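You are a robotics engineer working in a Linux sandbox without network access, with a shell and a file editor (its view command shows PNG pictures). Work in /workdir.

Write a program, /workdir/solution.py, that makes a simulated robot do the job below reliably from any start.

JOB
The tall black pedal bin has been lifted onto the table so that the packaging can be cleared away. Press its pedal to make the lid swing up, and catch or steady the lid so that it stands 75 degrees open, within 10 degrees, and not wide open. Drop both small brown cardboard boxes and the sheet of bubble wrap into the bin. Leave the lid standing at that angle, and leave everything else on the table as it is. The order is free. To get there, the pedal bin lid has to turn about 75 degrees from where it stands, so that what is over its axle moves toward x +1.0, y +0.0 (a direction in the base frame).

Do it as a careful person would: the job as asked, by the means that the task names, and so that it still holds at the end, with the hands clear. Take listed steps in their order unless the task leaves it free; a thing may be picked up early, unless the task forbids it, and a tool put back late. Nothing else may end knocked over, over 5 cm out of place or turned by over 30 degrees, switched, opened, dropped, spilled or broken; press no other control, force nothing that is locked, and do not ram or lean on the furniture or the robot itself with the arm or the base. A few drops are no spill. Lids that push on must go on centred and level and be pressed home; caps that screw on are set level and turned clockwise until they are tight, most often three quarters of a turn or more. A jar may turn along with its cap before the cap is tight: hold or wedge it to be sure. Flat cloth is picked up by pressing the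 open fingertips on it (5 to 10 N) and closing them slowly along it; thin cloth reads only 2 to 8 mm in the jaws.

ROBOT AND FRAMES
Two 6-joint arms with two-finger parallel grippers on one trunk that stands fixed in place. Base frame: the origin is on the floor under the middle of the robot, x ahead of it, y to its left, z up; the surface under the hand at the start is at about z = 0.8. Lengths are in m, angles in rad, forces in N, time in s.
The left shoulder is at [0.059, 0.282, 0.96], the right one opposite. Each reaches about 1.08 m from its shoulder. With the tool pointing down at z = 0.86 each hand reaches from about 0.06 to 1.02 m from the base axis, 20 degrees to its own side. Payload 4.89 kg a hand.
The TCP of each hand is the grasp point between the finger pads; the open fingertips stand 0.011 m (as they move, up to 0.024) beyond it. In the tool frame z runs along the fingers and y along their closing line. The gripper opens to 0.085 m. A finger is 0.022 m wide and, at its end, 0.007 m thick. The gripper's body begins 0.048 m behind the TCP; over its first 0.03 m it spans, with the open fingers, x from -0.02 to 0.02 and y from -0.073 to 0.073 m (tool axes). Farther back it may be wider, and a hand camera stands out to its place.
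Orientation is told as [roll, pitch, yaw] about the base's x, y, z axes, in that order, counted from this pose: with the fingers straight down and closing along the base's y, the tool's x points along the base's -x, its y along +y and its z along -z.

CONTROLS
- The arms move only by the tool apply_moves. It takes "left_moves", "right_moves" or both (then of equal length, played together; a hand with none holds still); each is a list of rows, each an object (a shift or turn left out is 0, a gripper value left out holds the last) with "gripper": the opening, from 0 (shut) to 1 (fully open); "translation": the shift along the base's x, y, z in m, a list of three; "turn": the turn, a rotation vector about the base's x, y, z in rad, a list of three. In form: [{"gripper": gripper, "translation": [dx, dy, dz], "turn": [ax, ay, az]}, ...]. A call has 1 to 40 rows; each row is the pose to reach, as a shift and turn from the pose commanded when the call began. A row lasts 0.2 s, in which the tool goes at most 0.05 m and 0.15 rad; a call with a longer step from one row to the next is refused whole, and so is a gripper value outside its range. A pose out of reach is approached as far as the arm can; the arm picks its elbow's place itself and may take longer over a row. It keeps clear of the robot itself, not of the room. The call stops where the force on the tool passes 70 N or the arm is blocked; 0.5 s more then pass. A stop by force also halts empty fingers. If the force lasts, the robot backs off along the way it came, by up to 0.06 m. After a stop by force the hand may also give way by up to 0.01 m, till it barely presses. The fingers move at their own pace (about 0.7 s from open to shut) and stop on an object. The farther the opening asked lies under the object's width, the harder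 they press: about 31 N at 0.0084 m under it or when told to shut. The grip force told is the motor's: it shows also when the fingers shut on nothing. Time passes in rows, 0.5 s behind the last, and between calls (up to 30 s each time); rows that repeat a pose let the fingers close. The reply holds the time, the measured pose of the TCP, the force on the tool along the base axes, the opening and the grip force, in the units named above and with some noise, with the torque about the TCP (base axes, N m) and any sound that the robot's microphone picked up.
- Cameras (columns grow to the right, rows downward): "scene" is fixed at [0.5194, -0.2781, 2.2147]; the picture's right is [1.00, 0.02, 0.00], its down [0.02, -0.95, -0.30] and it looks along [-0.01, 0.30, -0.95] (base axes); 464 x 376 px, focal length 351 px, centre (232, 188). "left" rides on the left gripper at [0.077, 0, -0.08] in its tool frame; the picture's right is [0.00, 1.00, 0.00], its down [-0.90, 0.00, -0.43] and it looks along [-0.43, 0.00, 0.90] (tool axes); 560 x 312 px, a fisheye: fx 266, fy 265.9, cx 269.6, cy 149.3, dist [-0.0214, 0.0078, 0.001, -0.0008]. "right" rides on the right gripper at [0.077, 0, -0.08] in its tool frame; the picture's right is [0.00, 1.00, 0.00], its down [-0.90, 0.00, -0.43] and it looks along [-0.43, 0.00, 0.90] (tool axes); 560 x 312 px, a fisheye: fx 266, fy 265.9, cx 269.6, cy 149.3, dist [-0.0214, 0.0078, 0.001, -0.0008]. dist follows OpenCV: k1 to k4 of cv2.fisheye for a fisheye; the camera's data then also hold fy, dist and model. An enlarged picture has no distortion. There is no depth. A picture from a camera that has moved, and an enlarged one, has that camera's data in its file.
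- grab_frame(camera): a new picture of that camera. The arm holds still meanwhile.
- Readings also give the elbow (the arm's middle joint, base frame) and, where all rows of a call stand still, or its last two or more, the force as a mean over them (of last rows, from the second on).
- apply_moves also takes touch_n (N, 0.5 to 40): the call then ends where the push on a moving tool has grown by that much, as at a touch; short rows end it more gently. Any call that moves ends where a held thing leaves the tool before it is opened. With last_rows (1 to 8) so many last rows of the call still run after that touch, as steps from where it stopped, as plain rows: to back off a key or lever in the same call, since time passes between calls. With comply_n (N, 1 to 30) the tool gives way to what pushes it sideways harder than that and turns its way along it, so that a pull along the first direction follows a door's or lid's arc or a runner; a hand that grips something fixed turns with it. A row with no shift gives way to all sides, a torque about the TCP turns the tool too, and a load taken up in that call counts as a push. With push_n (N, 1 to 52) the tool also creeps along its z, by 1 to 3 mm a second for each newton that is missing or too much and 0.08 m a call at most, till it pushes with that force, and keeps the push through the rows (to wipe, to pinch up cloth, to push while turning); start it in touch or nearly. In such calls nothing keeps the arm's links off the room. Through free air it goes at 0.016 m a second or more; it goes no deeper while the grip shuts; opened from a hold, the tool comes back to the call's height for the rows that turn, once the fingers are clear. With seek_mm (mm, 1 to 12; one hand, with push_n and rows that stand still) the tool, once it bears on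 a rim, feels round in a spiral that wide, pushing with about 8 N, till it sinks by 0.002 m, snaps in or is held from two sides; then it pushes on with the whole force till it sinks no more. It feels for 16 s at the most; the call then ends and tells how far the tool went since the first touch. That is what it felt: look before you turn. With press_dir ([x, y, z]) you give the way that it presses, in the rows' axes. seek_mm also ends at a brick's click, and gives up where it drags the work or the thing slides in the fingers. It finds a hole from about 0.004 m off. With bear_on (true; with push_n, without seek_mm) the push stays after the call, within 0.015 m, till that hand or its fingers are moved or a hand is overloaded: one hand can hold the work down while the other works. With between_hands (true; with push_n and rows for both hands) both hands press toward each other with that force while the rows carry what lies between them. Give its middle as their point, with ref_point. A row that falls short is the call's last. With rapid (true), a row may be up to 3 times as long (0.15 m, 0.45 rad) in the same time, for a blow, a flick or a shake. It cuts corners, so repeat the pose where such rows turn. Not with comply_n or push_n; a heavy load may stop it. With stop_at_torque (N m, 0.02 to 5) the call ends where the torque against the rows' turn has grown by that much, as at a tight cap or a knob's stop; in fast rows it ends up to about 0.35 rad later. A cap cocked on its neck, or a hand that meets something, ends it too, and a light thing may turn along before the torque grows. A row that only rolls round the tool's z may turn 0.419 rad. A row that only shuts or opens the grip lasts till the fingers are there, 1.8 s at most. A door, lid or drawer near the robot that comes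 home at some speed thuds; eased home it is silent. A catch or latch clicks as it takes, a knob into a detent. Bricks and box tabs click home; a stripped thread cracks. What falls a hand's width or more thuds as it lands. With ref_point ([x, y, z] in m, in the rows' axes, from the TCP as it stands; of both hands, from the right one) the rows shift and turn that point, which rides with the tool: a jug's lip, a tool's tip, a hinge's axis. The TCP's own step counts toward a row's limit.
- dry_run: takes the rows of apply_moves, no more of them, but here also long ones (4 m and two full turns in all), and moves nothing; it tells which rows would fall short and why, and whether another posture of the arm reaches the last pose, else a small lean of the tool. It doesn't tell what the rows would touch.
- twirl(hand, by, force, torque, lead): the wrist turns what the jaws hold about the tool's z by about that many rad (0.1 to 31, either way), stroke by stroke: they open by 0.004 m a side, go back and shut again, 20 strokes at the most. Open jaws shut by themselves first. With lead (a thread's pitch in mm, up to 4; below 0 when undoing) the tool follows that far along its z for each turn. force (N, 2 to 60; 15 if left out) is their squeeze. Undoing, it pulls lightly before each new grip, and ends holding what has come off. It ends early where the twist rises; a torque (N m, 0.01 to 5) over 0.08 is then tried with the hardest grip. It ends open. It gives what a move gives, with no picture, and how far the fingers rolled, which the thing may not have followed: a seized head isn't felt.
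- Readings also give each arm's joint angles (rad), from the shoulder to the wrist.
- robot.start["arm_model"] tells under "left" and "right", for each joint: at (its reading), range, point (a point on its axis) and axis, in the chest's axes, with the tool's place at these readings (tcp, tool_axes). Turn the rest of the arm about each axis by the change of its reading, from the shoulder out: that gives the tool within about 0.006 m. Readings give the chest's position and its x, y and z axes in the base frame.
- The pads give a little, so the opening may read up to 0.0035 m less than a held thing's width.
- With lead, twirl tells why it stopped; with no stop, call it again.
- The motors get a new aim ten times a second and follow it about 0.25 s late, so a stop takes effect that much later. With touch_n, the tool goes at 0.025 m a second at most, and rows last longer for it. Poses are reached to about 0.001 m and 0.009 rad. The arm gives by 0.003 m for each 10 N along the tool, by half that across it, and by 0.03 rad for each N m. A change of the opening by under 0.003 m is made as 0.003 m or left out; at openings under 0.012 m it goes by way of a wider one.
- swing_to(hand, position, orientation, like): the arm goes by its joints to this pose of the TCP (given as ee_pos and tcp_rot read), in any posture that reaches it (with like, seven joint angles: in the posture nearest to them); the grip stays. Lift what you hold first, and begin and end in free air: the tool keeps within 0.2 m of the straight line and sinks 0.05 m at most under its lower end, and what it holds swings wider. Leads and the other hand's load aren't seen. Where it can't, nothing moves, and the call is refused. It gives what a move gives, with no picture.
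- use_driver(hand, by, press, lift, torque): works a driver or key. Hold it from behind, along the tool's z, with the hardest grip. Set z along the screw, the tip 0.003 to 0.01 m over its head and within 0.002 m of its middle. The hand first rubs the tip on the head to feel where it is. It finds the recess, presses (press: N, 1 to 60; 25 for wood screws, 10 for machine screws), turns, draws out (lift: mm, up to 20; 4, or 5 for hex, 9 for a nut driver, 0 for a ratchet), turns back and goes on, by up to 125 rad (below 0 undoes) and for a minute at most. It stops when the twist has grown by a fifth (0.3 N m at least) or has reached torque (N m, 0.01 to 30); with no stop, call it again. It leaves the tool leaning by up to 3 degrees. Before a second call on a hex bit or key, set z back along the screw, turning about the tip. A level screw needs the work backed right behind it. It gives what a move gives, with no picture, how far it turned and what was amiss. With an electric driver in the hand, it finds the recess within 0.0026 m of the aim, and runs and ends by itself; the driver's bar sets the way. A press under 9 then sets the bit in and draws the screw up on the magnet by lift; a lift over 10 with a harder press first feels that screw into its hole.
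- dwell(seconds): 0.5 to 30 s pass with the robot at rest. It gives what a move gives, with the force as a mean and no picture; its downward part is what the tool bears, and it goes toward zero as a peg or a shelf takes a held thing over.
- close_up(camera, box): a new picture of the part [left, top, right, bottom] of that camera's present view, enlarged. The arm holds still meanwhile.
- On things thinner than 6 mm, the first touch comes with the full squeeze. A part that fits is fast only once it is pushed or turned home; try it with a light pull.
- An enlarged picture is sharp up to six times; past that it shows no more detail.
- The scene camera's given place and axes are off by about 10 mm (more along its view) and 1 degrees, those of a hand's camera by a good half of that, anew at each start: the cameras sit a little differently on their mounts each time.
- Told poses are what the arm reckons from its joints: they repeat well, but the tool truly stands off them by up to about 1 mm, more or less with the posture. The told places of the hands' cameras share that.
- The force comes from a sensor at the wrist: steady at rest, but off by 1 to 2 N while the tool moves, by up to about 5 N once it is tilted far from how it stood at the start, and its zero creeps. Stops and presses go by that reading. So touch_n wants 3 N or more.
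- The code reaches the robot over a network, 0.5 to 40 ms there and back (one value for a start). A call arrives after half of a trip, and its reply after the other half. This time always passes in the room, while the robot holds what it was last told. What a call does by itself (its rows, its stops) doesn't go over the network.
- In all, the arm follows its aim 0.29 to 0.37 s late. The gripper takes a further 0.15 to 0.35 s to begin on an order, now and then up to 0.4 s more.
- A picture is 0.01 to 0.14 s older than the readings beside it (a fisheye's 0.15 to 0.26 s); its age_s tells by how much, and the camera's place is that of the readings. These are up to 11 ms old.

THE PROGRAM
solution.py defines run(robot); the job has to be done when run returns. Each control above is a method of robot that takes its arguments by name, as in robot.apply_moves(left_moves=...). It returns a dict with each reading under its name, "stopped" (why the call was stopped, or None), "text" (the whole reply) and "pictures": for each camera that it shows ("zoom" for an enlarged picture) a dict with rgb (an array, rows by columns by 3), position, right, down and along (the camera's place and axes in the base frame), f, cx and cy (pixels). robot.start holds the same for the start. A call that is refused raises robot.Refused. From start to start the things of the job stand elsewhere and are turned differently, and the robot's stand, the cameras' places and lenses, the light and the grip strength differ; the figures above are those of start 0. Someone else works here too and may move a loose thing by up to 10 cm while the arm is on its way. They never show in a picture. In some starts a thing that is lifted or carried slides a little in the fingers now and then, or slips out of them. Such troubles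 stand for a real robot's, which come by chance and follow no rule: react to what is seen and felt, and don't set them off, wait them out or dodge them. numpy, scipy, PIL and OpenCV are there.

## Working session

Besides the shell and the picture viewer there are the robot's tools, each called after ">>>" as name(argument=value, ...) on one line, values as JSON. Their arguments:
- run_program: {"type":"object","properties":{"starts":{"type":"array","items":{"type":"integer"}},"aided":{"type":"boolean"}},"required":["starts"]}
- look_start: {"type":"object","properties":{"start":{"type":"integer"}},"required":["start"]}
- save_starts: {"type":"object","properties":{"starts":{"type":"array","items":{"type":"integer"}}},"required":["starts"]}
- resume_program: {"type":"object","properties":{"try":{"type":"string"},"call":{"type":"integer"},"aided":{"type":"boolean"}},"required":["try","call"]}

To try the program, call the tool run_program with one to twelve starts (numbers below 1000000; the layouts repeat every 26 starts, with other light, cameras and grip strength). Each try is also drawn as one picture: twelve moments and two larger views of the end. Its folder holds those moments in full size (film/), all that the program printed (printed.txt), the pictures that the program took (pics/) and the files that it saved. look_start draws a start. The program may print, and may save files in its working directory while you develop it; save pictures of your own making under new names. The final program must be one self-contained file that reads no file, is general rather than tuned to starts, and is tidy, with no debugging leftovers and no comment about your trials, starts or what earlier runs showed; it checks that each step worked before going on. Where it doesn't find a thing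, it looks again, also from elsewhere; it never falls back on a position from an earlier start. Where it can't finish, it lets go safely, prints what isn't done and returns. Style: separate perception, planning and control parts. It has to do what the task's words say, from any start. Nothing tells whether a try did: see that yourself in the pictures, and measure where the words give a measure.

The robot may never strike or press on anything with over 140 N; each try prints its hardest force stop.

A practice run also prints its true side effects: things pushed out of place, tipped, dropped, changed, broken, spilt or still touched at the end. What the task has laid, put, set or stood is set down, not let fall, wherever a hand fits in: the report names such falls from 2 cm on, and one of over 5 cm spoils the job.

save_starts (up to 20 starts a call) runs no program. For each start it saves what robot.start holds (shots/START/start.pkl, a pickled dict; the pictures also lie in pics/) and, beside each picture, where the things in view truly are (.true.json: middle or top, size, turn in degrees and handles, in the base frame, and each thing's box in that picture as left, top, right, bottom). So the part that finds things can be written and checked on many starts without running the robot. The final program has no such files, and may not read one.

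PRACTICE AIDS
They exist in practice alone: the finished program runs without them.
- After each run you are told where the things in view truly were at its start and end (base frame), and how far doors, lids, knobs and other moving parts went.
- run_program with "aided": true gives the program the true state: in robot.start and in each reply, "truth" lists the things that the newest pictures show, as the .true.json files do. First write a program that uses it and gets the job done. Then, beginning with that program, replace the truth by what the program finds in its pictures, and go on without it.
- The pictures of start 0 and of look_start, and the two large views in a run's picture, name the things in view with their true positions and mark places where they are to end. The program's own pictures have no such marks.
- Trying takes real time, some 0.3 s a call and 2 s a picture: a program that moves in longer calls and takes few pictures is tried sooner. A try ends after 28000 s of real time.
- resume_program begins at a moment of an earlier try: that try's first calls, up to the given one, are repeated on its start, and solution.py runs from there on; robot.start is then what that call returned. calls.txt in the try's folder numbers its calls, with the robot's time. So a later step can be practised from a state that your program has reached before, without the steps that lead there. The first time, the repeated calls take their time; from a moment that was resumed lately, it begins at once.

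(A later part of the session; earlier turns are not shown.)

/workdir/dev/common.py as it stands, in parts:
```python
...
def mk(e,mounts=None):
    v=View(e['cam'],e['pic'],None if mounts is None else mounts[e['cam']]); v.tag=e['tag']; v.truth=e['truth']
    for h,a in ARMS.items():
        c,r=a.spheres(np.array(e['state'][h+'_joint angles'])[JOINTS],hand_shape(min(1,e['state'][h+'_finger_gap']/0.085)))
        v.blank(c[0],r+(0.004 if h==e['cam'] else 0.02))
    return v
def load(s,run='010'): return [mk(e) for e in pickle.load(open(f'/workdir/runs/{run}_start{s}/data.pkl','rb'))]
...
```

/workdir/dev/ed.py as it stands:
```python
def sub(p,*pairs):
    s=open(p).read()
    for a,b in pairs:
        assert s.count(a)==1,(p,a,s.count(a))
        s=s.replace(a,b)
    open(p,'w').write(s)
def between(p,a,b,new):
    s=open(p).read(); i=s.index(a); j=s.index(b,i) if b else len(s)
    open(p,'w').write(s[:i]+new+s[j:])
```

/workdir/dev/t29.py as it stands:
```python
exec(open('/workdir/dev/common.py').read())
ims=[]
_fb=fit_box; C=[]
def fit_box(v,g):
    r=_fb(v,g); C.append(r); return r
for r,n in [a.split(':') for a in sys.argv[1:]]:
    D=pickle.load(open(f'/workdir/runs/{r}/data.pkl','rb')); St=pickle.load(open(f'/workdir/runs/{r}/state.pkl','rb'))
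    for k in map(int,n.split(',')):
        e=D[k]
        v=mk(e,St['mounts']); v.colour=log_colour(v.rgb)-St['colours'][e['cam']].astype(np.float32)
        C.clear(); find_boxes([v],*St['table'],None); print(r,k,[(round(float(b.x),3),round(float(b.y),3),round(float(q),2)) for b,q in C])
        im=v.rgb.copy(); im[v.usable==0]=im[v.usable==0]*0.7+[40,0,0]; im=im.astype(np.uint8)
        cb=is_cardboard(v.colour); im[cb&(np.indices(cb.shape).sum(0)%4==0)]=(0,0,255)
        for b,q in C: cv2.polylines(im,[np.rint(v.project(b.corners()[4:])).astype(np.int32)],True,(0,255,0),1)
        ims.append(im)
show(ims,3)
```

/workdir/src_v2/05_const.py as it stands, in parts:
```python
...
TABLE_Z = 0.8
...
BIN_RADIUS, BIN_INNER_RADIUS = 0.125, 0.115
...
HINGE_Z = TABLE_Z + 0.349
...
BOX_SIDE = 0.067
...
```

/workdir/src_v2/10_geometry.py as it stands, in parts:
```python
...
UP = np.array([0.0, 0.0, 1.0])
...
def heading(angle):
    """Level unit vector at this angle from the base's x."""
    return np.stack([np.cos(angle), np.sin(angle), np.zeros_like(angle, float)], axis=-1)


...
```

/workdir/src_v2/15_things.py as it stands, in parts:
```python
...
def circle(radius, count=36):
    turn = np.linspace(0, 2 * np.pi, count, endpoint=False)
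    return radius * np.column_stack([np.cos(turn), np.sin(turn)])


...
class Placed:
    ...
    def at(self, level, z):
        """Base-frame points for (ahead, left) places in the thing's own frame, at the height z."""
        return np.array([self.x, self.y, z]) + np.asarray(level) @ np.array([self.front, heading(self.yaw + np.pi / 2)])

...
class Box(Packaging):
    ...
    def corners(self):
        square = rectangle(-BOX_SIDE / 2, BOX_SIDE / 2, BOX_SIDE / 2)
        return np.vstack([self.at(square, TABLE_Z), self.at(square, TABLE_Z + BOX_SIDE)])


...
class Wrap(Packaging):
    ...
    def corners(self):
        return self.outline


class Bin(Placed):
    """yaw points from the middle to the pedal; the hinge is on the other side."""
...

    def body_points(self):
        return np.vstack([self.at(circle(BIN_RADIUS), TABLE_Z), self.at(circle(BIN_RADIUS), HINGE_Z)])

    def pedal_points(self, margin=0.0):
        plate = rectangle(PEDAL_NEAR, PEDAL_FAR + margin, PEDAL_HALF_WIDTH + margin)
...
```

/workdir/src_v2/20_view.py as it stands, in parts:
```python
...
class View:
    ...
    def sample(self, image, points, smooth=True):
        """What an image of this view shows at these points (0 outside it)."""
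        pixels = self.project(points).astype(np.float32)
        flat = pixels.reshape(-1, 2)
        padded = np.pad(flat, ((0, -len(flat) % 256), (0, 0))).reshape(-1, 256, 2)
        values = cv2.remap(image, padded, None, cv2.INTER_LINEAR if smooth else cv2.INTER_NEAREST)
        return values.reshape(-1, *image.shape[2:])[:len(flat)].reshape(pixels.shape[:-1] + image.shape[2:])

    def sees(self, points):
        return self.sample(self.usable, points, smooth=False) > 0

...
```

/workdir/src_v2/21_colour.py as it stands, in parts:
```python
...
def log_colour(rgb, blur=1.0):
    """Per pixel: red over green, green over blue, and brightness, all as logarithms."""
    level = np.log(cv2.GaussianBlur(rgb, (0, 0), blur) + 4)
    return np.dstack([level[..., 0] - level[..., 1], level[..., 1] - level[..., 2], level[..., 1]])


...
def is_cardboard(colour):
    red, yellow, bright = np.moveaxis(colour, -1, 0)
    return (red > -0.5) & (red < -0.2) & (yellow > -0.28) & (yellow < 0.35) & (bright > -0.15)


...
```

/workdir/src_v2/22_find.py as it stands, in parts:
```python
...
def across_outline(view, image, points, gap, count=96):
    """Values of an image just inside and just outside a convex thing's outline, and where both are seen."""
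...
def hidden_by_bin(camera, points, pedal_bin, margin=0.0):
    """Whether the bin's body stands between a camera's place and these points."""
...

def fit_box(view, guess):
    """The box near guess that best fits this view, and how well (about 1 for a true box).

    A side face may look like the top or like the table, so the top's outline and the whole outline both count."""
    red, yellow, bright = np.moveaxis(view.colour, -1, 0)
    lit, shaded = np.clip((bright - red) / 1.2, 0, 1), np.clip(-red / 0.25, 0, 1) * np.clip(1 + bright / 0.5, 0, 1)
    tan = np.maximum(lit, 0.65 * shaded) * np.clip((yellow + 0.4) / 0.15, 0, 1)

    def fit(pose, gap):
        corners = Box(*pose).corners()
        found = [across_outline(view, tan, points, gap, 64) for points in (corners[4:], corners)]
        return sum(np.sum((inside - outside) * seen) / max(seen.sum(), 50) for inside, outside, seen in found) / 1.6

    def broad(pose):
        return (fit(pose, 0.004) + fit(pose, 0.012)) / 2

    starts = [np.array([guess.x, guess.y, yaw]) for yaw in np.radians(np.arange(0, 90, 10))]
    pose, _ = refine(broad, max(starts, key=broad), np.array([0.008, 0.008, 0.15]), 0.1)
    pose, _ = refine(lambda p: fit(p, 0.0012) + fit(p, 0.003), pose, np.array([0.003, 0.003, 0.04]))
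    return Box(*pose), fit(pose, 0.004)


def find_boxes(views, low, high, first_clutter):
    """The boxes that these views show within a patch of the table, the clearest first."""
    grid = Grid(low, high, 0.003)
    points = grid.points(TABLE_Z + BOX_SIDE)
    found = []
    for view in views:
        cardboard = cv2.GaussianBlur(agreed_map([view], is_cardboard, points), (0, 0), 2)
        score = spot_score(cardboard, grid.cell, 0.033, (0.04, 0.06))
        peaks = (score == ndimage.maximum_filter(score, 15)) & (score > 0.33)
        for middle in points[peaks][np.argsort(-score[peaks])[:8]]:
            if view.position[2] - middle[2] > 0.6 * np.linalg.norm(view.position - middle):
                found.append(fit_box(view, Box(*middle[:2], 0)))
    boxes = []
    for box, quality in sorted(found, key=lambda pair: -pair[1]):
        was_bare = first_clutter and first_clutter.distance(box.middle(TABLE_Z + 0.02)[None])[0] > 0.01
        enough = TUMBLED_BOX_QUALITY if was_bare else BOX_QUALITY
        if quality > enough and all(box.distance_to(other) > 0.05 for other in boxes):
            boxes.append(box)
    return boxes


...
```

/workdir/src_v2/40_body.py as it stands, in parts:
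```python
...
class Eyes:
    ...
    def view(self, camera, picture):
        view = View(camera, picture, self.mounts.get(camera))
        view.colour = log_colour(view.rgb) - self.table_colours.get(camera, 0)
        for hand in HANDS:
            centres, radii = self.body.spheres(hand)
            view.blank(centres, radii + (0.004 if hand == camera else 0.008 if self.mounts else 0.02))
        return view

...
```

>>> run_program(starts=[17,25,118,120,15], aided=true)

```text
start 17: the program ran to its end; ended at 272 s after 112 calls; force stops 0; side effects: none; picture: runs/024_start17/film.png
truly, at the start (base frame, m): pedal middle [0.798, 0.036, 0.839], turned to -0.0 degrees (shut 0.0, open 6.0); pedal bin lid middle [0.773, 0.183, 1.163], turned to -0.0 degrees (shut 0.0, open 94.0); tamper box middle [0.632, -0.307, 0.834], turned 52.0 degrees; pedal bin middle [0.773, 0.184, 0.972], turned 10.0 degrees; bubble wrap middle [0.694, -0.069, 0.803], its own corners [[0.645, 0.028, 0.809], [0.647, -0.167, 0.809], [0.753, -0.17, 0.803], [0.745, 0.029, 0.803]], 100% lying open; basket box middle [0.37, -0.146, 0.832], turned 81.0 degrees; brew lever middle [0.647, 0.57, 1.048], turned to -0.0 degrees (shut 0.0, open 62.0); tamper box lid middle [0.629, -0.304, 0.868], turned to -0.0 degrees (shut 0.0, open 150.0); espresso cup middle [0.575, 0.36, 0.828], turned 180.0 degrees; basket box lid middle [0.366, -0.145, 0.864], turned to -0.0 degrees (shut 0.0, open 150.0); tamper cap middle [0.61, -0.48, 0.858], turned -90.0 degrees; espresso cup middle [0.59, 0.45, 0.828], turned 110.0 degrees
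truly, at the end (base frame, m): pedal middle [0.798, 0.036, 0.839], turned to -0.0 degrees (shut 0.0, open 6.0); pedal bin lid middle [0.753, 0.3, 1.276], turned to 80.2 degrees (shut 0.0, open 94.0); tamper box middle [0.702, 0.193, 0.864], turned 179.0 degrees; pedal bin middle [0.773, 0.184, 0.972], turned 10.0 degrees; bubble wrap middle [0.774, 0.188, 0.828], its own corners [[0.685, 0.249, 0.83], [0.779, 0.08, 0.833], [0.873, 0.128, 0.833], [0.772, 0.297, 0.836]], 100% lying open; basket box middle [0.788, 0.16, 0.864], turned -26.0 degrees; milk pitcher middle [0.43, 0.568, 0.847], turned -90.0 degrees; brew lever middle [0.647, 0.57, 1.048], turned to -0.0 degrees (shut 0.0, open 62.0)
truly, parts that move: pedal turns from 0 (shut) to 6 (open) degrees: -0 at the start, -0 to 6.5 on the way, -0 at the end; pedal bin lid turns from 0 (shut) to 94 (open) degrees: -0 at the start, -0 to 80.3 on the way, 80.2 at the end; brew lever turns from 0 (shut) to 62 (open) degrees: -0 at the start, -0 to -0 on the way, -0 at the end; tamper box lid turns from 0 (shut) to 150 (open) degrees: -0 at the start, -0 to -0 on the way, -0 at the end; basket box lid turns from 0 (shut) to 150 (open) degrees: -0 at the start, -0 to 0.3 on the way, -0 at the end; steam knob turns from 0 (shut) to 120 (open) degrees: 0 at the start, 0 to 0 on the way, 0 at the end; steam wand turns from 0 (shut) to 55 (open) degrees: -0 at the start, -0 to -0 on the way, -0 at the end
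The lid stands at 80.5 degrees.

start 25: the program ran to its end; ended at 275 s after 110 calls; force stops 0; side effects: none; picture: runs/024_start25/film.png
truly, at the start (base frame, m): pedal middle [0.53, 0.27, 0.839], turned to -0.0 degrees (shut 0.0, open 6.0); pedal bin lid middle [0.679, 0.27, 1.163], turned to -0.0 degrees (shut 0.0, open 94.0); tamper box middle [0.559, -0.177, 0.834], turned 177.0 degrees; pedal bin middle [0.68, 0.27, 0.972], turned -90.0 degrees; bubble wrap middle [0.644, 0.031, 0.803], its own corners [[0.595, 0.128, 0.809], [0.597, -0.067, 0.809], [0.703, -0.07, 0.803], [0.695, 0.129, 0.803]], 100% lying open; basket box middle [0.265, -0.219, 0.832], turned -61.0 degrees; tamper box lid middle [0.559, -0.181, 0.868], turned to -0.0 degrees (shut 0.0, open 150.0); tamper cap middle [0.56, -0.38, 0.858], turned -90.0 degrees; coffee tamper middle [0.56, -0.38, 0.831], turned -90.0 degrees; tamping mat middle [0.56, -0.38, 0.803], turned -86.0 degrees; basket box lid middle [0.269, -0.217, 0.864], turned to -0.0 degrees (shut 0.0, open 150.0)
truly, at the end (base frame, m): pedal middle [0.53, 0.27, 0.839], turned to -0.0 degrees (shut 0.0, open 6.0); pedal bin lid middle [0.8, 0.27, 1.276], turned to 81.1 degrees (shut 0.0, open 94.0); tamper box middle [0.618, 0.272, 0.863], turned 44.0 degrees; pedal bin middle [0.68, 0.27, 0.972], turned -90.0 degrees; brew lever middle [0.597, 0.67, 1.048], turned to -0.0 degrees (shut 0.0, open 62.0); tamper cap middle [0.56, -0.38, 0.858], turned -90.0 degrees; milk pitcher middle [0.38, 0.668, 0.847], turned -90.0 degrees; espresso cup middle [0.525, 0.46, 0.828], turned 180.0 degrees
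truly, parts that move: pedal turns from 0 (shut) to 6 (open) degrees: -0 at the start, -0 to 6.5 on the way, -0 at the end; pedal bin lid turns from 0 (shut) to 94 (open) degrees: -0 at the start, -0 to 81.2 on the way, 81.1 at the end; tamper box lid turns from 0 (shut) to 150 (open) degrees: -0 at the start, -0 to 2.3 on the way, 2.2 at the end; basket box lid turns from 0 (shut) to 150 (open) degrees: -0 at the start, -0 to 0.1 on the way, -0 at the end; brew lever turns from 0 (shut) to 62 (open) degrees: -0 at the start, -0 to -0 on the way, -0 at the end; steam wand turns from 0 (shut) to 55 (open) degrees: -0 at the start, -0 to -0 on the way, -0 at the end; steam knob turns from 0 (shut) to 120 (open) degrees: 0 at the start, 0 to 0 on the way, 0 at the end; piston rod slides from 0 (shut) to 36 (open) mm: -0 at the start, -0 to -0 on the way, -0 at the end
The lid stands at 80.7 degrees.

start 118: the program ran to its end; ended at 373 s after 156 calls; force stops 0; side effects: none; picture: runs/024_start118/film.png
truly, at the start (base frame, m): pedal middle [0.58, 0.22, 0.839], turned to -0.0 degrees (shut 0.0, open 6.0); pedal bin lid middle [0.729, 0.22, 1.163], turned to -0.0 degrees (shut 0.0, open 94.0); tamper box middle [0.798, -0.37, 0.834], turned -14.0 degrees; pedal bin middle [0.73, 0.22, 0.972], turned -90.0 degrees; bubble wrap middle [0.694, -0.019, 0.803], its own corners [[0.645, 0.078, 0.809], [0.647, -0.117, 0.809], [0.753, -0.12, 0.803], [0.745, 0.079, 0.803]], 100% lying open; basket box middle [0.582, -0.054, 0.832], turned -173.0 degrees; brew lever middle [0.647, 0.62, 1.048], turned to -0.0 degrees (shut 0.0, open 62.0); tamper cap middle [0.61, -0.43, 0.858], turned -90.0 degrees; espresso cup middle [0.575, 0.41, 0.828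], turned 180.0 degrees; basket box lid middle [0.583, -0.058, 0.864], turned to -0.0 degrees (shut 0.0, open 150.0); coffee tamper middle [0.61, -0.43, 0.831], turned -90.0 degrees
truly, at the end (base frame, m): pedal middle [0.58, 0.22, 0.839], turned to -0.0 degrees (shut 0.0, open 6.0); pedal bin lid middle [0.847, 0.22, 1.276], turned to 79.9 degrees (shut 0.0, open 94.0); tamper box middle [0.704, 0.183, 0.861], turned -62.0 degrees; pedal bin middle [0.73, 0.22, 0.972], turned -90.0 degrees; bubble wrap middle [0.747, 0.242, 0.833], its own corners [[0.644, 0.241, 0.848], [0.805, 0.16, 0.86], [0.838, 0.254, 0.872], [0.687, 0.327, 0.85]], 99% lying open; basket box middle [0.741, 0.26, 0.864], turned 44.0 degrees; milk pitcher middle [0.43, 0.618, 0.847], turned -90.0 degrees; brew lever middle [0.647, 0.62, 1.048], turned to -0.0 degrees (shut 0.0, open 62.0)
truly, parts that move: pedal turns from 0 (shut) to 6 (open) degrees: -0 at the start, -0 to 6.5 on the way, -0 at the end; pedal bin lid turns from 0 (shut) to 94 (open) degrees: -0 at the start, -0 to 80 on the way, 79.9 at the end; brew lever turns from 0 (shut) to 62 (open) degrees: -0 at the start, -0 to -0 on the way, -0 at the end; basket box lid turns from 0 (shut) to 150 (open) degrees: -0 at the start, -0 to 1.4 on the way, 1.4 at the end; steam wand turns from 0 (shut) to 55 (open) degrees: -0 at the start, -0 to -0 on the way, -0 at the end; tamper box lid turns from 0 (shut) to 150 (open) degrees: -0 at the start, -0 to 5.9 on the way, 5.9 at the end; steam knob turns from 0 (shut) to 120 (open) degrees: 0 at the start, 0 to 0 on the way, 0 at the end; piston rod slides from 0 (shut) to 36 (open) mm: -0 at the start, -0 to -0 on the way, -0 at the end
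Looking again, as stopped in row 9 (left hand): the held thing left the tool; the commanded pose is now the measured one.
Looking again, as the box slipped out of the fingers.
Looking again, as the box is not where it was.
Looking again, as stopped in row 10 (right hand): the held thing left the tool; the commanded pose is now the measured one.
Looking again, as the box slipped out of the fingers.
The lid stands at 81.0 degrees.

start 120: the program ran to its end; ended at 282 s after 115 calls; force stops 0; side effects: none; picture: runs/024_start120/film.png
truly, at the start (base frame, m): pedal middle [0.58, 0.22, 0.839], turned to -0.0 degrees (shut 0.0, open 6.0); pedal bin lid middle [0.729, 0.22, 1.163], turned to -0.0 degrees (shut 0.0, open 94.0); tamper box middle [0.713, -0.213, 0.834], turned -118.0 degrees; pedal bin middle [0.73, 0.22, 0.972], turned -90.0 degrees; bubble wrap middle [0.694, -0.019, 0.803], its own corners [[0.645, 0.078, 0.809], [0.647, -0.117, 0.809], [0.753, -0.12, 0.803], [0.745, 0.079, 0.803]], 100% lying open; basket box middle [0.356, -0.029, 0.832], turned 133.0 degrees; brew lever middle [0.647, 0.62, 1.048], turned to -0.0 degrees (shut 0.0, open 62.0); tamper cap middle [0.61, -0.43, 0.858], turned -90.0 degrees; tamper box lid middle [0.717, -0.215, 0.868], turned to -0.0 degrees (shut 0.0, open 150.0); espresso cup middle [0.575, 0.41, 0.828], turned 180.0 degrees; coffee tamper middle [0.61, -0.43, 0.831], turned -90.0 degrees
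truly, at the end (base frame, m): pedal middle [0.58, 0.22, 0.839], turned to -0.0 degrees (shut 0.0, open 6.0); pedal bin lid middle [0.847, 0.22, 1.276], turned to 80.0 degrees (shut 0.0, open 94.0); tamper box middle [0.709, 0.196, 0.864], turned -64.0 degrees; pedal bin middle [0.73, 0.22, 0.972], turned -90.0 degrees; bubble wrap middle [0.721, 0.225, 0.832], its own corners [[0.624, 0.249, 0.86], [0.758, 0.125, 0.833], [0.834, 0.199, 0.828], [0.69, 0.324, 0.855]], 100% lying open; basket box middle [0.771, 0.271, 0.862], turned 42.0 degrees; milk pitcher middle [0.43, 0.618, 0.847], turned -90.0 degrees; brew lever middle [0.647, 0.62, 1.048], turned to -0.0 degrees (shut 0.0, open 62.0)
truly, parts that move: pedal turns from 0 (shut) to 6 (open) degrees: -0 at the start, -0 to 6.5 on the way, -0 at the end; pedal bin lid turns from 0 (shut) to 94 (open) degrees: -0 at the start, -0 to 80 on the way, 80 at the end; brew lever turns from 0 (shut) to 62 (open) degrees: -0 at the start, -0 to -0 on the way, -0 at the end; tamper box lid turns from 0 (shut) to 150 (open) degrees: -0 at the start, -0 to 0.4 on the way, -0 at the end; basket box lid turns from 0 (shut) to 150 (open) degrees: -0 at the start, -0 to -0 on the way, -0 at the end; steam wand turns from 0 (shut) to 55 (open) degrees: -0 at the start, -0 to -0 on the way, -0 at the end; steam knob turns from 0 (shut) to 120 (open) degrees: 0 at the start, 0 to 0 on the way, 0 at the end
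The lid stands at 80.9 degrees.

start 15: the program ran to its end; ended at 283 s after 110 calls; force stops 0; side effects: none; picture: runs/024_start15/film.png
truly, at the start (base frame, m): pedal middle [0.58, 0.17, 0.839], turned to -0.0 degrees (shut 0.0, open 6.0); pedal bin lid middle [0.729, 0.17, 1.163], turned to -0.0 degrees (shut 0.0, open 94.0); tamper box middle [0.77, -0.311, 0.834], turned -26.0 degrees; pedal bin middle [0.73, 0.17, 0.972], turned -90.0 degrees; bubble wrap middle [0.694, -0.069, 0.803], its own corners [[0.645, 0.028, 0.809], [0.647, -0.167, 0.809], [0.753, -0.17, 0.803], [0.745, 0.029, 0.803]], 100% lying open; basket box middle [0.399, -0.116, 0.832], turned -31.0 degrees; brew lever middle [0.647, 0.57, 1.048], turned to -0.0 degrees (shut 0.0, open 62.0); espresso cup middle [0.575, 0.36, 0.828], turned 180.0 degrees; basket box lid middle [0.401, -0.112, 0.864], turned to -0.0 degrees (shut 0.0, open 150.0); tamper cap middle [0.61, -0.48, 0.858], turned -90.0 degrees; espresso cup middle [0.59, 0.45, 0.828], turned 110.0 degrees; tamper box lid middle [0.772, -0.307, 0.868], turned to -0.0 degrees (shut 0.0, open 150.0)
truly, at the end (base frame, m): pedal middle [0.58, 0.17, 0.839], turned to -0.0 degrees (shut 0.0, open 6.0); pedal bin lid middle [0.848, 0.17, 1.276], turned to 80.5 degrees (shut 0.0, open 94.0); tamper box middle [0.701, 0.201, 0.863], turned -93.0 degrees; pedal bin middle [0.73, 0.17, 0.972], turned -90.0 degrees; bubble wrap middle [0.725, 0.152, 0.828], its own corners [[0.627, 0.121, 0.848], [0.812, 0.088, 0.826], [0.834, 0.192, 0.832], [0.637, 0.217, 0.827]], 100% lying open; basket box middle [0.774, 0.109, 0.864], turned 36.0 degrees; milk pitcher middle [0.43, 0.568, 0.847], turned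 -90.0 degrees; brew lever middle [0.647, 0.57, 1.048], turned to -0.0 degrees (shut 0.0, open 62.0)
truly, parts that move: pedal turns from 0 (shut) to 6 (open) degrees: -0 at the start, -0 to 6.5 on the way, -0 at the end; pedal bin lid turns from 0 (shut) to 94 (open) degrees: -0 at the start, -0 to 80.6 on the way, 80.5 at the end; brew lever turns from 0 (shut) to 62 (open) degrees: -0 at the start, -0 to -0 on the way, -0 at the end; basket box lid turns from 0 (shut) to 150 (open) degrees: -0 at the start, -0 to 1.1 on the way, -0 at the end; tamper box lid turns from 0 (shut) to 150 (open) degrees: -0 at the start, -0 to 0.4 on the way, 0.4 at the end; steam wand turns from 0 (shut) to 55 (open) degrees: -0 at the start, -0 to -0 on the way, -0 at the end; steam knob turns from 0 (shut) to 120 (open) degrees: 0 at the start, 0 to 0 on the way, 0 at the end; piston rod slides from 0 (shut) to 36 (open) mm: -0 at the start, -0 to -0 on the way, -0 at the end
The lid stands at 81.1 degrees.
```

```bash
cd /workdir && cat dev/t24.py; grep -E "take|look_at |left the|TROUBLE|find_things" runs/024_start118/log.txt | cut -c1-160; du -sh runs; df -h /workdir | tail -1; cat src/10_geometry.py
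```

```text
exec(open('/workdir/dev/common.py').read())
RUNS=[os.path.basename(r) for p in sys.argv[1:] for r in sorted(glob.glob('/workdir/runs/'+p))]
_fb=fit_box; C=[]
def fit_box(v,g):
    r=_fb(v,g); C.append(r); return r
T={};F=[];miss=[]
for r in RUNS:
    D=pickle.load(open(f'/workdir/runs/{r}/data.pkl','rb'))[:62]; St=pickle.load(open(f'/workdir/runs/{r}/state.pkl','rb'))
    b=Bin(*D[-1]['bin'])
    for i,e in enumerate(D):
        if '_lid' in e['tag'] or '_bin' in e['tag'] or i<3: continue
        v=mk(e,St['mounts']); v.colour=log_colour(v.rgb)-St['colours'][e['cam']].astype(np.float32)
        World(b,np.radians(e['truth'].get('pedal bin lid',{}).get('now',0))).hide_bin(v)
        C.clear(); find_boxes([v],*St['table'],None)
        tr=[e['truth'][n] for n in('tamper box','basket box') if n in e['truth']]
        kind='scene' if e['cam']=='scene' else 'far' if 'take' not in e['tag'] else 'near'
        for t in tr:
            if (kind=='scene' or kind=='near' and np.linalg.norm(v.position-t['centre'])<0.33) and t['centre'][2]<0.84 and v.sees(Box(*t['centre'][:2],0).corners()).all() and not any(np.hypot(bx.x-t['centre'][0],bx.y-t['centre'][1])<0.008 and q>0.45 for bx,q in C): miss.append((r,i))
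        for bx,q in C:
            d,k=min((np.hypot(bx.x-t['centre'][0],bx.y-t['centre'][1]),k) for k,t in enumerate(tr))
            if d<0.02: T.setdefault(kind,[]).append((q,d*1000,abs(wrapped(np.degrees(bx.yaw)-tr[k]['yaw'],90))))
            else: F.append('%.2f %s %d %s(%.2f %.2f) d%.2f'%(q,r,i,kind,bx.x,bx.y,d))
for k,t in T.items():
    t=np.array(t); g=t[t[:,0]>0.45]; print(k,len(t),'q',np.percentile(t[:,0],[0,5,25,50]).round(2),'mm',np.percentile(g[:,1],[50,95,100]).round(1),'deg',np.percentile(g[:,2],[50,95,100]).round(1))
print(len(F),*sorted(F)[::-1][:8],sep='\n'); print('near misses',miss)
   33 find_things Box(0.581 -0.056 7) Box(0.800 -0.371 75) Wrap(0.690 -0.020 85) true [[0.798, -0.37, 0.834], [0.582, -0.054, 0.832], [0.694, -0.019, 0.803]]
  109 find_things Box(0.581 -0.056 7) Box(0.799 -0.371 76) Wrap(0.697 -0.017 90) true [[0.798, -0.37, 0.834], [0.582, -0.054, 0.832], [0.694, -0.019, 0.803]]
  109 take Wrap(0.697 -0.017 90)
  118 look_at Wrap(0.690 -0.019 85)
  127 look_at Wrap(0.691 -0.019 84)
  170 find_things Box(0.581 -0.056 7) Box(0.799 -0.371 76) None true [[0.798, -0.37, 0.834], [0.582, -0.054, 0.832], [0.746, 0.238, 0.833]]
  170 take Box(0.581 -0.056 7)
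  182 look_at Box(0.582 -0.055 7)
  190 look_at Box(0.581 -0.055 7)
  205    ! stopped in row 9 (left hand): the held thing left the tool; the commanded pose is now the measured one ['heard: thud']
  205 TROUBLE stopped in row 9 (left hand): the held thing left the tool; the commanded pose is now the measured one
  205 TROUBLE the box slipped out of the fingers
  212 find_things Box(0.719 -0.055 21) Box(0.799 -0.371 76) None true [[0.798, -0.37, 0.834], [0.719, -0.053, 0.834], [0.746, 0.238, 0.833]]
  212 take Box(0.719 -0.055 21)
  221 look_at None
  221 TROUBLE the box is not where it was
  226 find_things Box(0.719 -0.055 21) Box(0.799 -0.371 76) None true [[0.798, -0.37, 0.834], [0.719, -0.053, 0.834], [0.746, 0.238, 0.833]]
  226 take Box(0.719 -0.055 21)
  234 look_at Box(0.721 -0.051 21)
  242 look_at Box(0.722 -0.051 20)
  276 find_things Box(0.798 -0.371 76) None true [[0.798, -0.37, 0.834], [0.749, 0.252, 0.865], [0.75, 0.241, 0.834]]
  276 take Box(0.798 -0.371 76)
  285 look_at Box(0.798 -0.369 76)
  292 look_at Box(0.798 -0.369 76)
  310    ! stopped in row 10 (right hand): the held thing left the tool; the commanded pose is now the measured one ['heard: thud, thud']
  310 TROUBLE stopped in row 10 (right hand): the held thing left the tool; the commanded pose is now the measured one
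  310 TROUBLE the box slipped out of the fingers
  317 find_things Box(0.786 -0.270 81) None true [[0.785, -0.268, 0.834], [0.749, 0.252, 0.865], [0.75, 0.241, 0.834]]
  317 take Box(0.786 -0.270 81)
  326 look_at Box(0.784 -0.267 81)
  334 look_at Box(0.784 -0.266 81)
  372 find_things None true [[0.704, 0.183, 0.861], [0.741, 0.26, 0.864], [0.747, 0.242, 0.833]]
2.7G	runs
/dev/vda        252G  4.3G   77G   6% /
# ======================================================================
# Geometry helpers
# ======================================================================

UP = np.array([0.0, 0.0, 1.0])
TOOL_DOWN = np.diag([-1.0, 1.0, -1.0])


def rotation(vector):
    return Rotation.from_rotvec(vector).as_matrix()


def rotation_vector(matrix):
    return Rotation.from_matrix(matrix).as_rotvec()


def heading(angle):
    """Level unit vector at this angle from the base's x."""
    return np.stack([np.cos(angle), np.sin(angle), np.zeros_like(angle, float)], axis=-1)


def tool_axes(yaw=0.0, tilt=0.0, toward=0.0):
    """Axes of a tool that points down, is turned by yaw and then tips its fingers toward a heading."""
    tipping = np.expand_dims(tilt, -1) * np.cross(heading(toward), UP)
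    return rotation(tipping) @ rotation(np.expand_dims(yaw, -1) * UP) @ TOOL_DOWN


def at_height(point, z):
    return np.array([point[0], point[1], z])


def wrapped(angle, period=2 * np.pi):
    return (angle + period / 2) % period - period / 2
```

```bash
cd /workdir && sed -i 's/\[:62\]; St/[:(62 if "019" in r else 90)]; St/' dev/t24.py && time python3 dev/t24.py '019_*' '023_*' '024_*' 2>&1 | tail -14
python3 - <<'EOF'
exec(open('/workdir/dev/ed.py').read())
between('src/22_find.py','def fit_box(view, guess):','def find_boxes(','''def box_scores(view, tan, poses, gap):
    """How well boxes at these poses (x, y, yaw) fit a map of the cardboard's colour; about 1 for a true box.

    A side face may look like the top or like the table, so the top's edges and the outermost edges both count."""
    outward = heading(poses[:, 2, None, None] + np.arange(4)[:, None] * np.pi / 2)
    edges = BOX_SIDE / 2 * (outward + np.cross(UP, outward) * np.linspace(-0.8, 0.8, 7)[:, None])
    top = edges + (poses * [1, 1, 0] + (TABLE_Z + BOX_SIDE) * UP)[:, None, None]
    side_shows = ((view.position - top) * outward).sum(-1, keepdims=True) > 0
    spots = np.stack([top, top - side_shows * BOX_SIDE * UP])
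    inside, outside = view.sample(tan, np.stack([spots - gap * outward, spots + gap * outward]))
    contrast = inside - outside
    return (np.nansum(contrast, axis=(2, 3)) / np.maximum(np.isfinite(contrast).sum((2, 3)), 22)).sum(0) / 1.6


def fit_box(view, guess):
    """The box near guess that best fits this view, on ever finer grids of poses, and how well it fits."""
    red, yellow, bright = np.moveaxis(view.colour, -1, 0)
    lit, shaded = np.clip((bright - red) / 1.2, 0, 1), np.clip(-red / 0.25, 0, 1) * np.clip(1 + bright / 0.5, 0, 1)
    tan = np.where(view.usable, np.maximum(lit, 0.65 * shaded) * np.clip((yellow + 0.4) / 0.15, 0, 1), np.nan)
    tan, pose = tan.astype(np.float32), np.array([guess.x, guess.y, 0.0])
    for count, step, gaps in ((5, 0.005, (0.005,)), (3, 0.0016, (0.002, 0.004)), (2, 0.0006, (0.0012, 0.003))):
        poses = pose + (np.indices([2 * count + 1] * 3).reshape(3, -1).T - count) * step * [1, 1, 1 / 0.035]
        pose = poses[np.argmax(sum(box_scores(view, tan, poses, gap) for gap in gaps))]
    return Box(*pose), box_scores(view, tan, pose[None], 0.004)[0]


''')
sub('src/15_things.py',('''    def body_points(self):
        return np.vstack([self.at(circle(BIN_RADIUS), TABLE_Z), self.at(circle(BIN_RADIUS), HINGE_Z)])
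''','''    def body_points(self):
        """The body from the boxes' height up; lower down, a box may stand before it."""
        return np.vstack([self.at(circle(BIN_RADIUS), z) for z in (TABLE_Z + BOX_SIDE, HINGE_Z)])
'''))
EOF
grep -n body_points src/*.py; time python3 dev/t24.py '019_*' '023_*' '024_*' 2>&1 | tail -14
```

```text
far 167 q [0.14 0.37 0.64 0.71] mm [2.4 6.6 7.8] deg [0.5 2.4 4.7]
scene 227 q [0.18 0.5  0.81 0.89] mm [ 1.8  3.5 12. ] deg [ 0.4 36.8 36.9]
near 132 q [0.18 0.63 0.82 0.92] mm [ 1.8  4.3 10.9] deg [ 0.3 36.6 36.9]
1290
0.63 023_start4 83 far(0.69 0.67) d0.31
0.60 023_start4 82 far(0.73 0.06) d0.03
0.59 023_start4 61 far(0.77 0.05) d0.04
0.52 023_start4 62 far(0.80 0.07) d0.05
0.52 023_start4 34 near(0.75 0.14) d0.06
0.51 024_start25 47 scene(0.77 0.04) d0.26
0.50 024_start17 3 far(0.83 -0.05) d0.32
0.50 023_start9 8 far(0.78 0.07) d0.21
near misses [('023_start15', 27), ('024_start118', 41)]
src/15_things.py:92:    def body_points(self):
src/34_plan.py:28:        for points in (self.pedal_bin.body_points(), self.pedal_bin.lid_points(self.lid_angle)):
far 156 q [0.28 0.39 0.61 0.71] mm [ 2.1  6.4 19.9] deg [0.5 2.6 5. ]
scene 227 q [0.36 0.5  0.79 0.9 ] mm [ 1.9  4.  13. ] deg [ 0.5 36.7 36.7]
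near 131 q [0.31 0.61 0.83 0.93] mm [ 1.6  4.3 16.8] deg [ 0.4 36.7 37.6]
1302
0.71 019_start24 35 near(0.49 0.19) d0.02
0.69 024_start25 39 scene(0.77 0.04) d0.26
0.68 024_start25 47 scene(0.78 0.04) d0.26
0.68 024_start25 31 scene(0.78 0.04) d0.31
0.68 024_start25 23 scene(0.78 0.04) d0.31
0.68 024_start25 12 scene(0.78 0.05) d0.31
0.66 024_start25 46 scene(0.77 0.05) d0.26
0.66 024_start25 38 scene(0.77 0.05) d0.26
near misses [('024_start118', 41)]
real	1m55.556s
user	1m54.932s
sys	0m1.975s

real	1m23.904s
user	1m22.233s
sys	0m3.936s
```

```bash
cd /workdir && python3 dev/t29.py 024_start118:41 019_start24:35 024_start25:39 023_start4:83,34
```

```text
024_start118 41 []
019_start24 35 [(0.494, 0.191, 0.71)]
024_start25 39 [(0.775, 0.045, 0.69), (0.722, 0.313, 0.53), (0.669, 0.706, 0.3), (0.793, 0.175, 0.2)]
023_start4 83 [(0.737, 0.665, 0.36), (0.692, 0.666, 0.61)]
023_start4 34 [(0.887, 0.039, 0.98), (0.776, 0.082, 0.31), (0.749, 0.135, 0.52)]
```

View /workdir/dev/v.png

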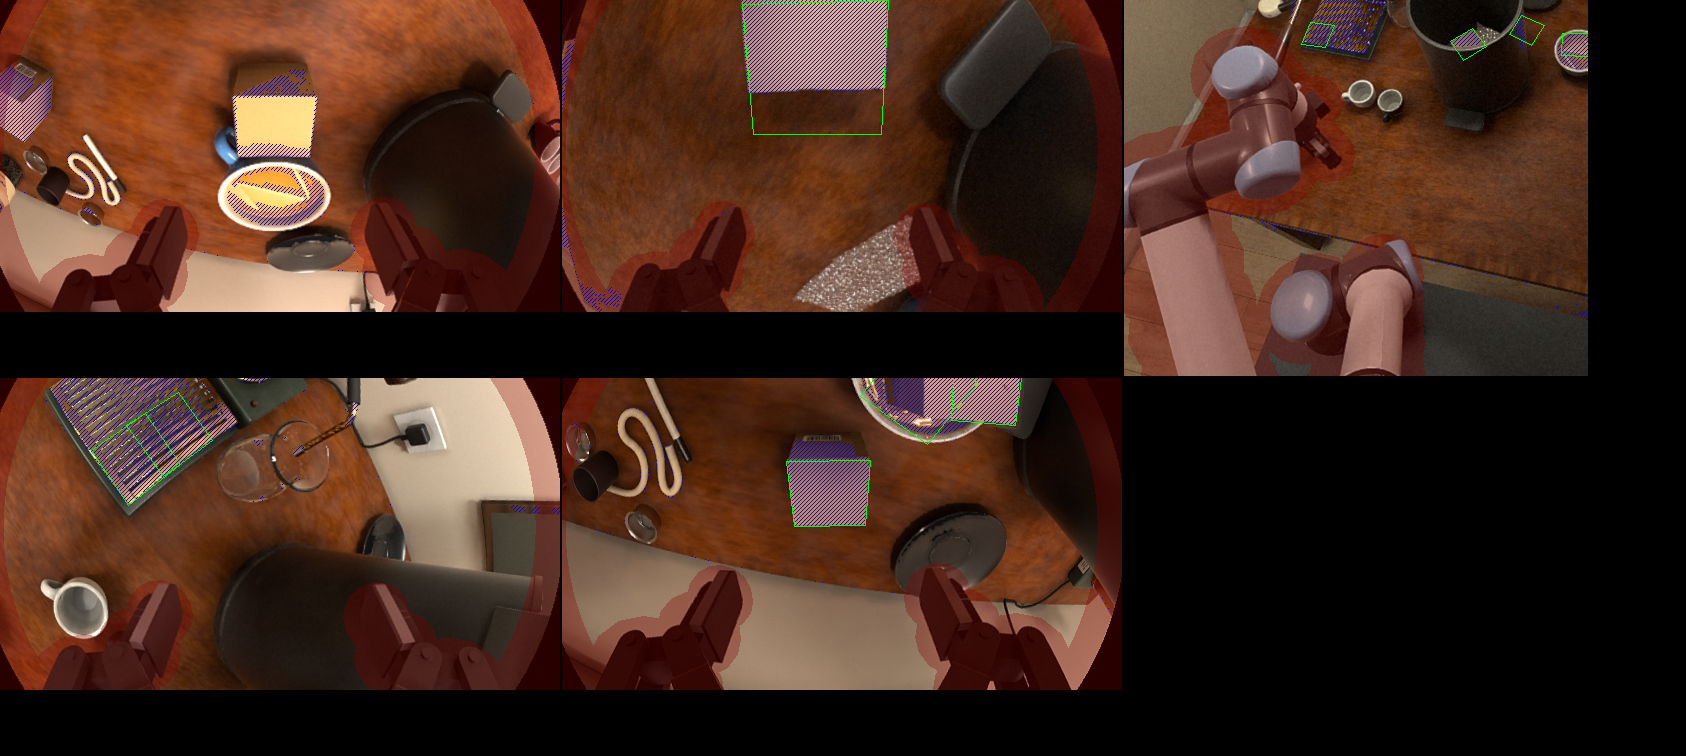

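```bash
cd /workdir && cat > dev/t33.py <<'EOF'
exec(open('/workdir/dev/common.py').read())
rows=[]
for r in sorted(glob.glob('/workdir/runs/02[34]_*')+glob.glob('/workdir/runs/019_*')):
    D=pickle.load(open(f'{r}/data.pkl','rb'))[:90]; St=pickle.load(open(f'{r}/state.pkl','rb'))
    for i,e in enumerate(D):
        if e['cam']=='scene' and i!=12: continue
        v=mk(e,St['mounts']); v.colour=log_colour(v.rgb)-St['colours'][e['cam']].astype(np.float32)
        for n in('tamper box','basket box'):
            t=e['truth'].get(n)
            if not t or t['centre'][2]>0.84: continue
            P=Box(*t['centre'][:2],0).at(circle(0.015,12),0.866)
            if v.sees(P).all() and not hidden_by_bin(v.position,P,Bin(*D[-1]['bin'])).any() and v.position[2]-0.866>0.6*np.linalg.norm(v.position-P[0]):
                rows.append((*np.median(v.sample(v.colour,P),0),*np.median(v.sample(v.rgb,P),0),r[-12:],i))
R=np.array([r[:6] for r in rows]); print(len(R),np.percentile(R,[0,2,50,98,100],axis=0).round(2))
for r in sorted(rows)[:8]: print(np.round(r[:6],2),r[6:])
print()
for r in sorted(rows,key=lambda r:-r[3])[:6]: print(np.round(r[:6],2),r[6:])
EOF
python3 dev/t33.py
```

```text
323 [[ -0.55  -0.17   0.25 100.32  66.21  31.86]
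 [ -0.41  -0.16   0.35 126.29  86.27  40.98]
 [ -0.36  -0.11   1.   201.1  148.4   81.51]
 [ -0.26   0.01   1.18 254.51 197.17 117.86]
 [ -0.26   0.02   1.24 255.   224.3  135.54]]
[ -0.55  -0.14   1.14 254.84 224.3  133.85] ('024_start118', 6)
[ -0.54  -0.16   1.13 255.   221.11 135.54] ('024_start118', 41)
[ -0.5   -0.16   1.09 254.94 215.07 131.88] ('024_start118', 47)
[ -0.49  -0.17   1.08 254.84 210.96 129.77] ('024_start118', 1)
[ -0.45  -0.12   1.04 254.97 203.01 119.49] ('024_start118', 5)
[ -0.43  -0.12   1.02 254.78 198.91 116.25] ('024_start118', 4)
[ -0.42  -0.15   1.01 253.94 196.05 117.85] ('024_start118', 3)
[ -0.41  -0.16   1.19 233.62 184.2  112.8 ] ('/019_start24', 36)

[ -0.54  -0.16   1.13 255.   221.11 135.54] ('024_start118', 41)
[ -0.45  -0.12   1.04 254.97 203.01 119.49] ('024_start118', 5)
[ -0.5   -0.16   1.09 254.94 215.07 131.88] ('024_start118', 47)
[ -0.55  -0.14   1.14 254.84 224.3  133.85] ('024_start118', 6)
[ -0.49  -0.17   1.08 254.84 210.96 129.77] ('024_start118', 1)
[ -0.43  -0.12   1.02 254.78 198.91 116.25] ('024_start118', 4)
```

```bash
cd /workdir && python3 - <<'EOF'
exec(open('/workdir/dev/ed.py').read())
between('src/22_find.py','def box_scores(','def find_boxes(','''def box_scores(view, tan, poses, gap):
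    """How well the level edges of boxes at these poses (x, y, yaw) follow a map of the cardboard's colour.

    A side face may look like the top or like the table, so the top's edges and the outermost edges both count."""
    outward = heading(poses[:, 2, None, None] + np.arange(4)[:, None] * np.pi / 2)
    edges = BOX_SIDE / 2 * (outward + np.cross(UP, outward) * np.linspace(-0.85, 0.85, 7)[:, None])
    top = edges + (poses * [1, 1, 0] + (TABLE_Z + BOX_SIDE) * UP)[:, None, None]
    side_shows = ((view.position - top) * outward).sum(-1, keepdims=True) > 0
    spots = np.stack([top, top - side_shows * BOX_SIDE * UP])
    both = np.stack([spots - gap * outward, spots + gap * outward])
    inside, outside = view.sample(np.where(view.usable, tan, np.nan).astype(np.float32), both)
    return np.nansum(inside - outside, axis=(0, 2, 3))


def fit_box(view, guess):
    """The box near guess that best fits this view, on ever finer grids, and how well (about 1 for a true box)."""
    red, yellow, bright = np.moveaxis(view.colour, -1, 0)
    lit, shaded = np.clip((bright - red) / 1.2, 0, 1), np.clip(-red / 0.25, 0, 1) * np.clip(1 + bright / 0.5, 0, 1)
    tan = np.maximum(lit, 0.65 * shaded) * np.clip((yellow + 0.4) / 0.15, 0, 1)
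    pose = np.array([guess.x, guess.y, 0.0])
    for count, step, gaps in ((5, 0.005, (0.005,)), (3, 0.0016, (0.002, 0.004)), (2, 0.0006, (0.0012, 0.003))):
        poses = pose + (np.indices([2 * count + 1] * 3).reshape(3, -1).T - count) * step * [1, 1, 1 / 0.035]
        pose = poses[np.argmax(sum(box_scores(view, tan, poses, gap) for gap in gaps))]
    box = Box(*pose)
    found = [across_outline(view, tan, points, 0.004, 64) for points in (box.corners()[4:], box.corners())]
    return box, sum(np.sum((inside - outside) * seen) / max(seen.sum(), 50) for inside, outside, seen in found) / 1.6


''')
sub('src/21_colour.py',('''    return (red > -0.5) & (red < -0.2) & (yellow > -0.28)''','''    overexposed = bright > 0.9
    return (red > -0.5 - 0.25 * overexposed) & (red < -0.2) & (yellow > -0.28)'''))
EOF
time python3 dev/t24.py '019_*' '023_*' '024_*' 2>&1 | tail -14
```

```text
far 156 q [0.22 0.36 0.64 0.71] mm [ 2.1  6.1 19.5] deg [ 0.6  2.8 10.1]
scene 227 q [0.38 0.52 0.81 0.89] mm [ 1.9  4.2 12.7] deg [ 0.4 36.7 36.7]
near 131 q [0.29 0.62 0.83 0.92] mm [ 1.6  4.3 13.8] deg [ 0.4 36.7 37.6]
1310
0.69 023_start4 83 far(0.69 0.67) d0.30
0.61 023_start4 82 far(0.73 0.06) d0.03
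0.57 023_start4 61 far(0.77 0.05) d0.03
0.52 023_start4 34 near(0.75 0.13) d0.06
0.51 024_start17 3 far(0.82 -0.04) d0.32
0.51 019_start12 3 far(0.82 -0.04) d0.20
0.50 023_start4 7 far(0.78 0.07) d0.11
0.50 023_start4 62 far(0.80 0.07) d0.05
near misses []
real	1m20.968s
user	1m19.637s
sys	0m3.918s
```

```bash
cd /workdir && sed -e 's/r=_fb(v,g); C.append(r); return r/r=_fb(v,g); C.append(r); b=r[0]; P=b.at(Grid((-.026,-.026),(.027,.027),0.002).points(0)[...,:2],0.867); L=v.sample(log_colour(v.rgb,0.5)[...,2],P); b.tex=np.median(np.abs(L-cv2.GaussianBlur(L,(0,0),2.5))[v.sees(P)]) if v.sees(P).any() else 1; return r/' -e "s/T.setdefault(kind,\[\]).append((q,/T.setdefault(kind,[]).append((q,/; s/,90))))/,90)),bx.tex))/" -e "s/else: F.append('%.2f %s/else: F.append('%.2f tex%.3f %s/; s/%(q,r,i,kind/%(q,bx.tex,r,i,kind/; s/'deg',/'tex',np.percentile(g[:,3],[50,90,99,100]).round(3),'deg',/; s/\[:8\]/[:24]/" dev/t24.py > dev/t34.py && python3 dev/t34.py '019_start1[27]' '023_start[49]' '023_start15' '024_*' | tail -30
```

```text
far 93 q [0.22 0.34 0.62 0.7 ] mm [ 2.1  6.1 19.5] tex [0.003 0.006 0.008 0.008] deg [ 0.6  3.8 10.1]
scene 158 q [0.38 0.48 0.85 0.9 ] mm [ 1.5  3.1 12.7] tex [0.004 0.013 0.416 0.423] deg [ 0.5 36.7 36.7]
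near 94 q [0.29 0.6  0.83 0.93] mm [ 1.6  4.1 13.8] tex [0.01  0.026 0.03  0.03 ] deg [ 0.4 36.7 37.6]
723
0.69 tex0.201 023_start4 83 far(0.69 0.67) d0.30
0.61 tex0.004 023_start4 82 far(0.73 0.06) d0.03
0.57 tex0.003 023_start4 61 far(0.77 0.05) d0.03
0.52 tex0.009 023_start4 34 near(0.75 0.13) d0.06
0.51 tex0.027 019_start12 3 far(0.82 -0.04) d0.20
0.51 tex0.018 024_start17 3 far(0.82 -0.04) d0.32
0.50 tex0.021 023_start4 7 far(0.78 0.07) d0.11
0.50 tex0.015 019_start17 3 far(0.83 -0.05) d0.32
0.50 tex0.003 023_start4 62 far(0.80 0.07) d0.05
0.49 tex0.250 023_start4 83 far(0.72 0.67) d0.31
0.49 tex0.021 023_start15 3 far(0.83 -0.05) d0.27
0.49 tex0.017 024_start17 3 far(0.82 -0.04) d0.32
0.49 tex0.016 023_start9 8 far(0.78 0.07) d0.21
0.48 tex0.019 019_start17 3 far(0.82 -0.04) d0.32
0.46 tex0.040 019_start12 47 near(0.78 -0.05) d0.22
0.46 tex0.031 024_start15 3 far(0.82 -0.04) d0.27
0.46 tex0.027 024_start25 31 scene(0.78 0.04) d0.31
0.46 tex0.026 024_start25 48 scene(0.77 0.02) d0.28
0.46 tex0.026 024_start25 41 scene(0.78 0.03) d0.29
0.46 tex0.020 019_start12 3 far(0.83 -0.06) d0.19
0.45 tex0.042 019_start12 58 near(0.78 -0.05) d0.22
0.45 tex0.041 019_start12 49 near(0.78 -0.05) d0.22
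0.45 tex0.027 024_start25 48 scene(0.77 0.02) d0.28
0.45 tex0.026 024_start25 47 scene(0.78 0.04) d0.26
near misses []
```

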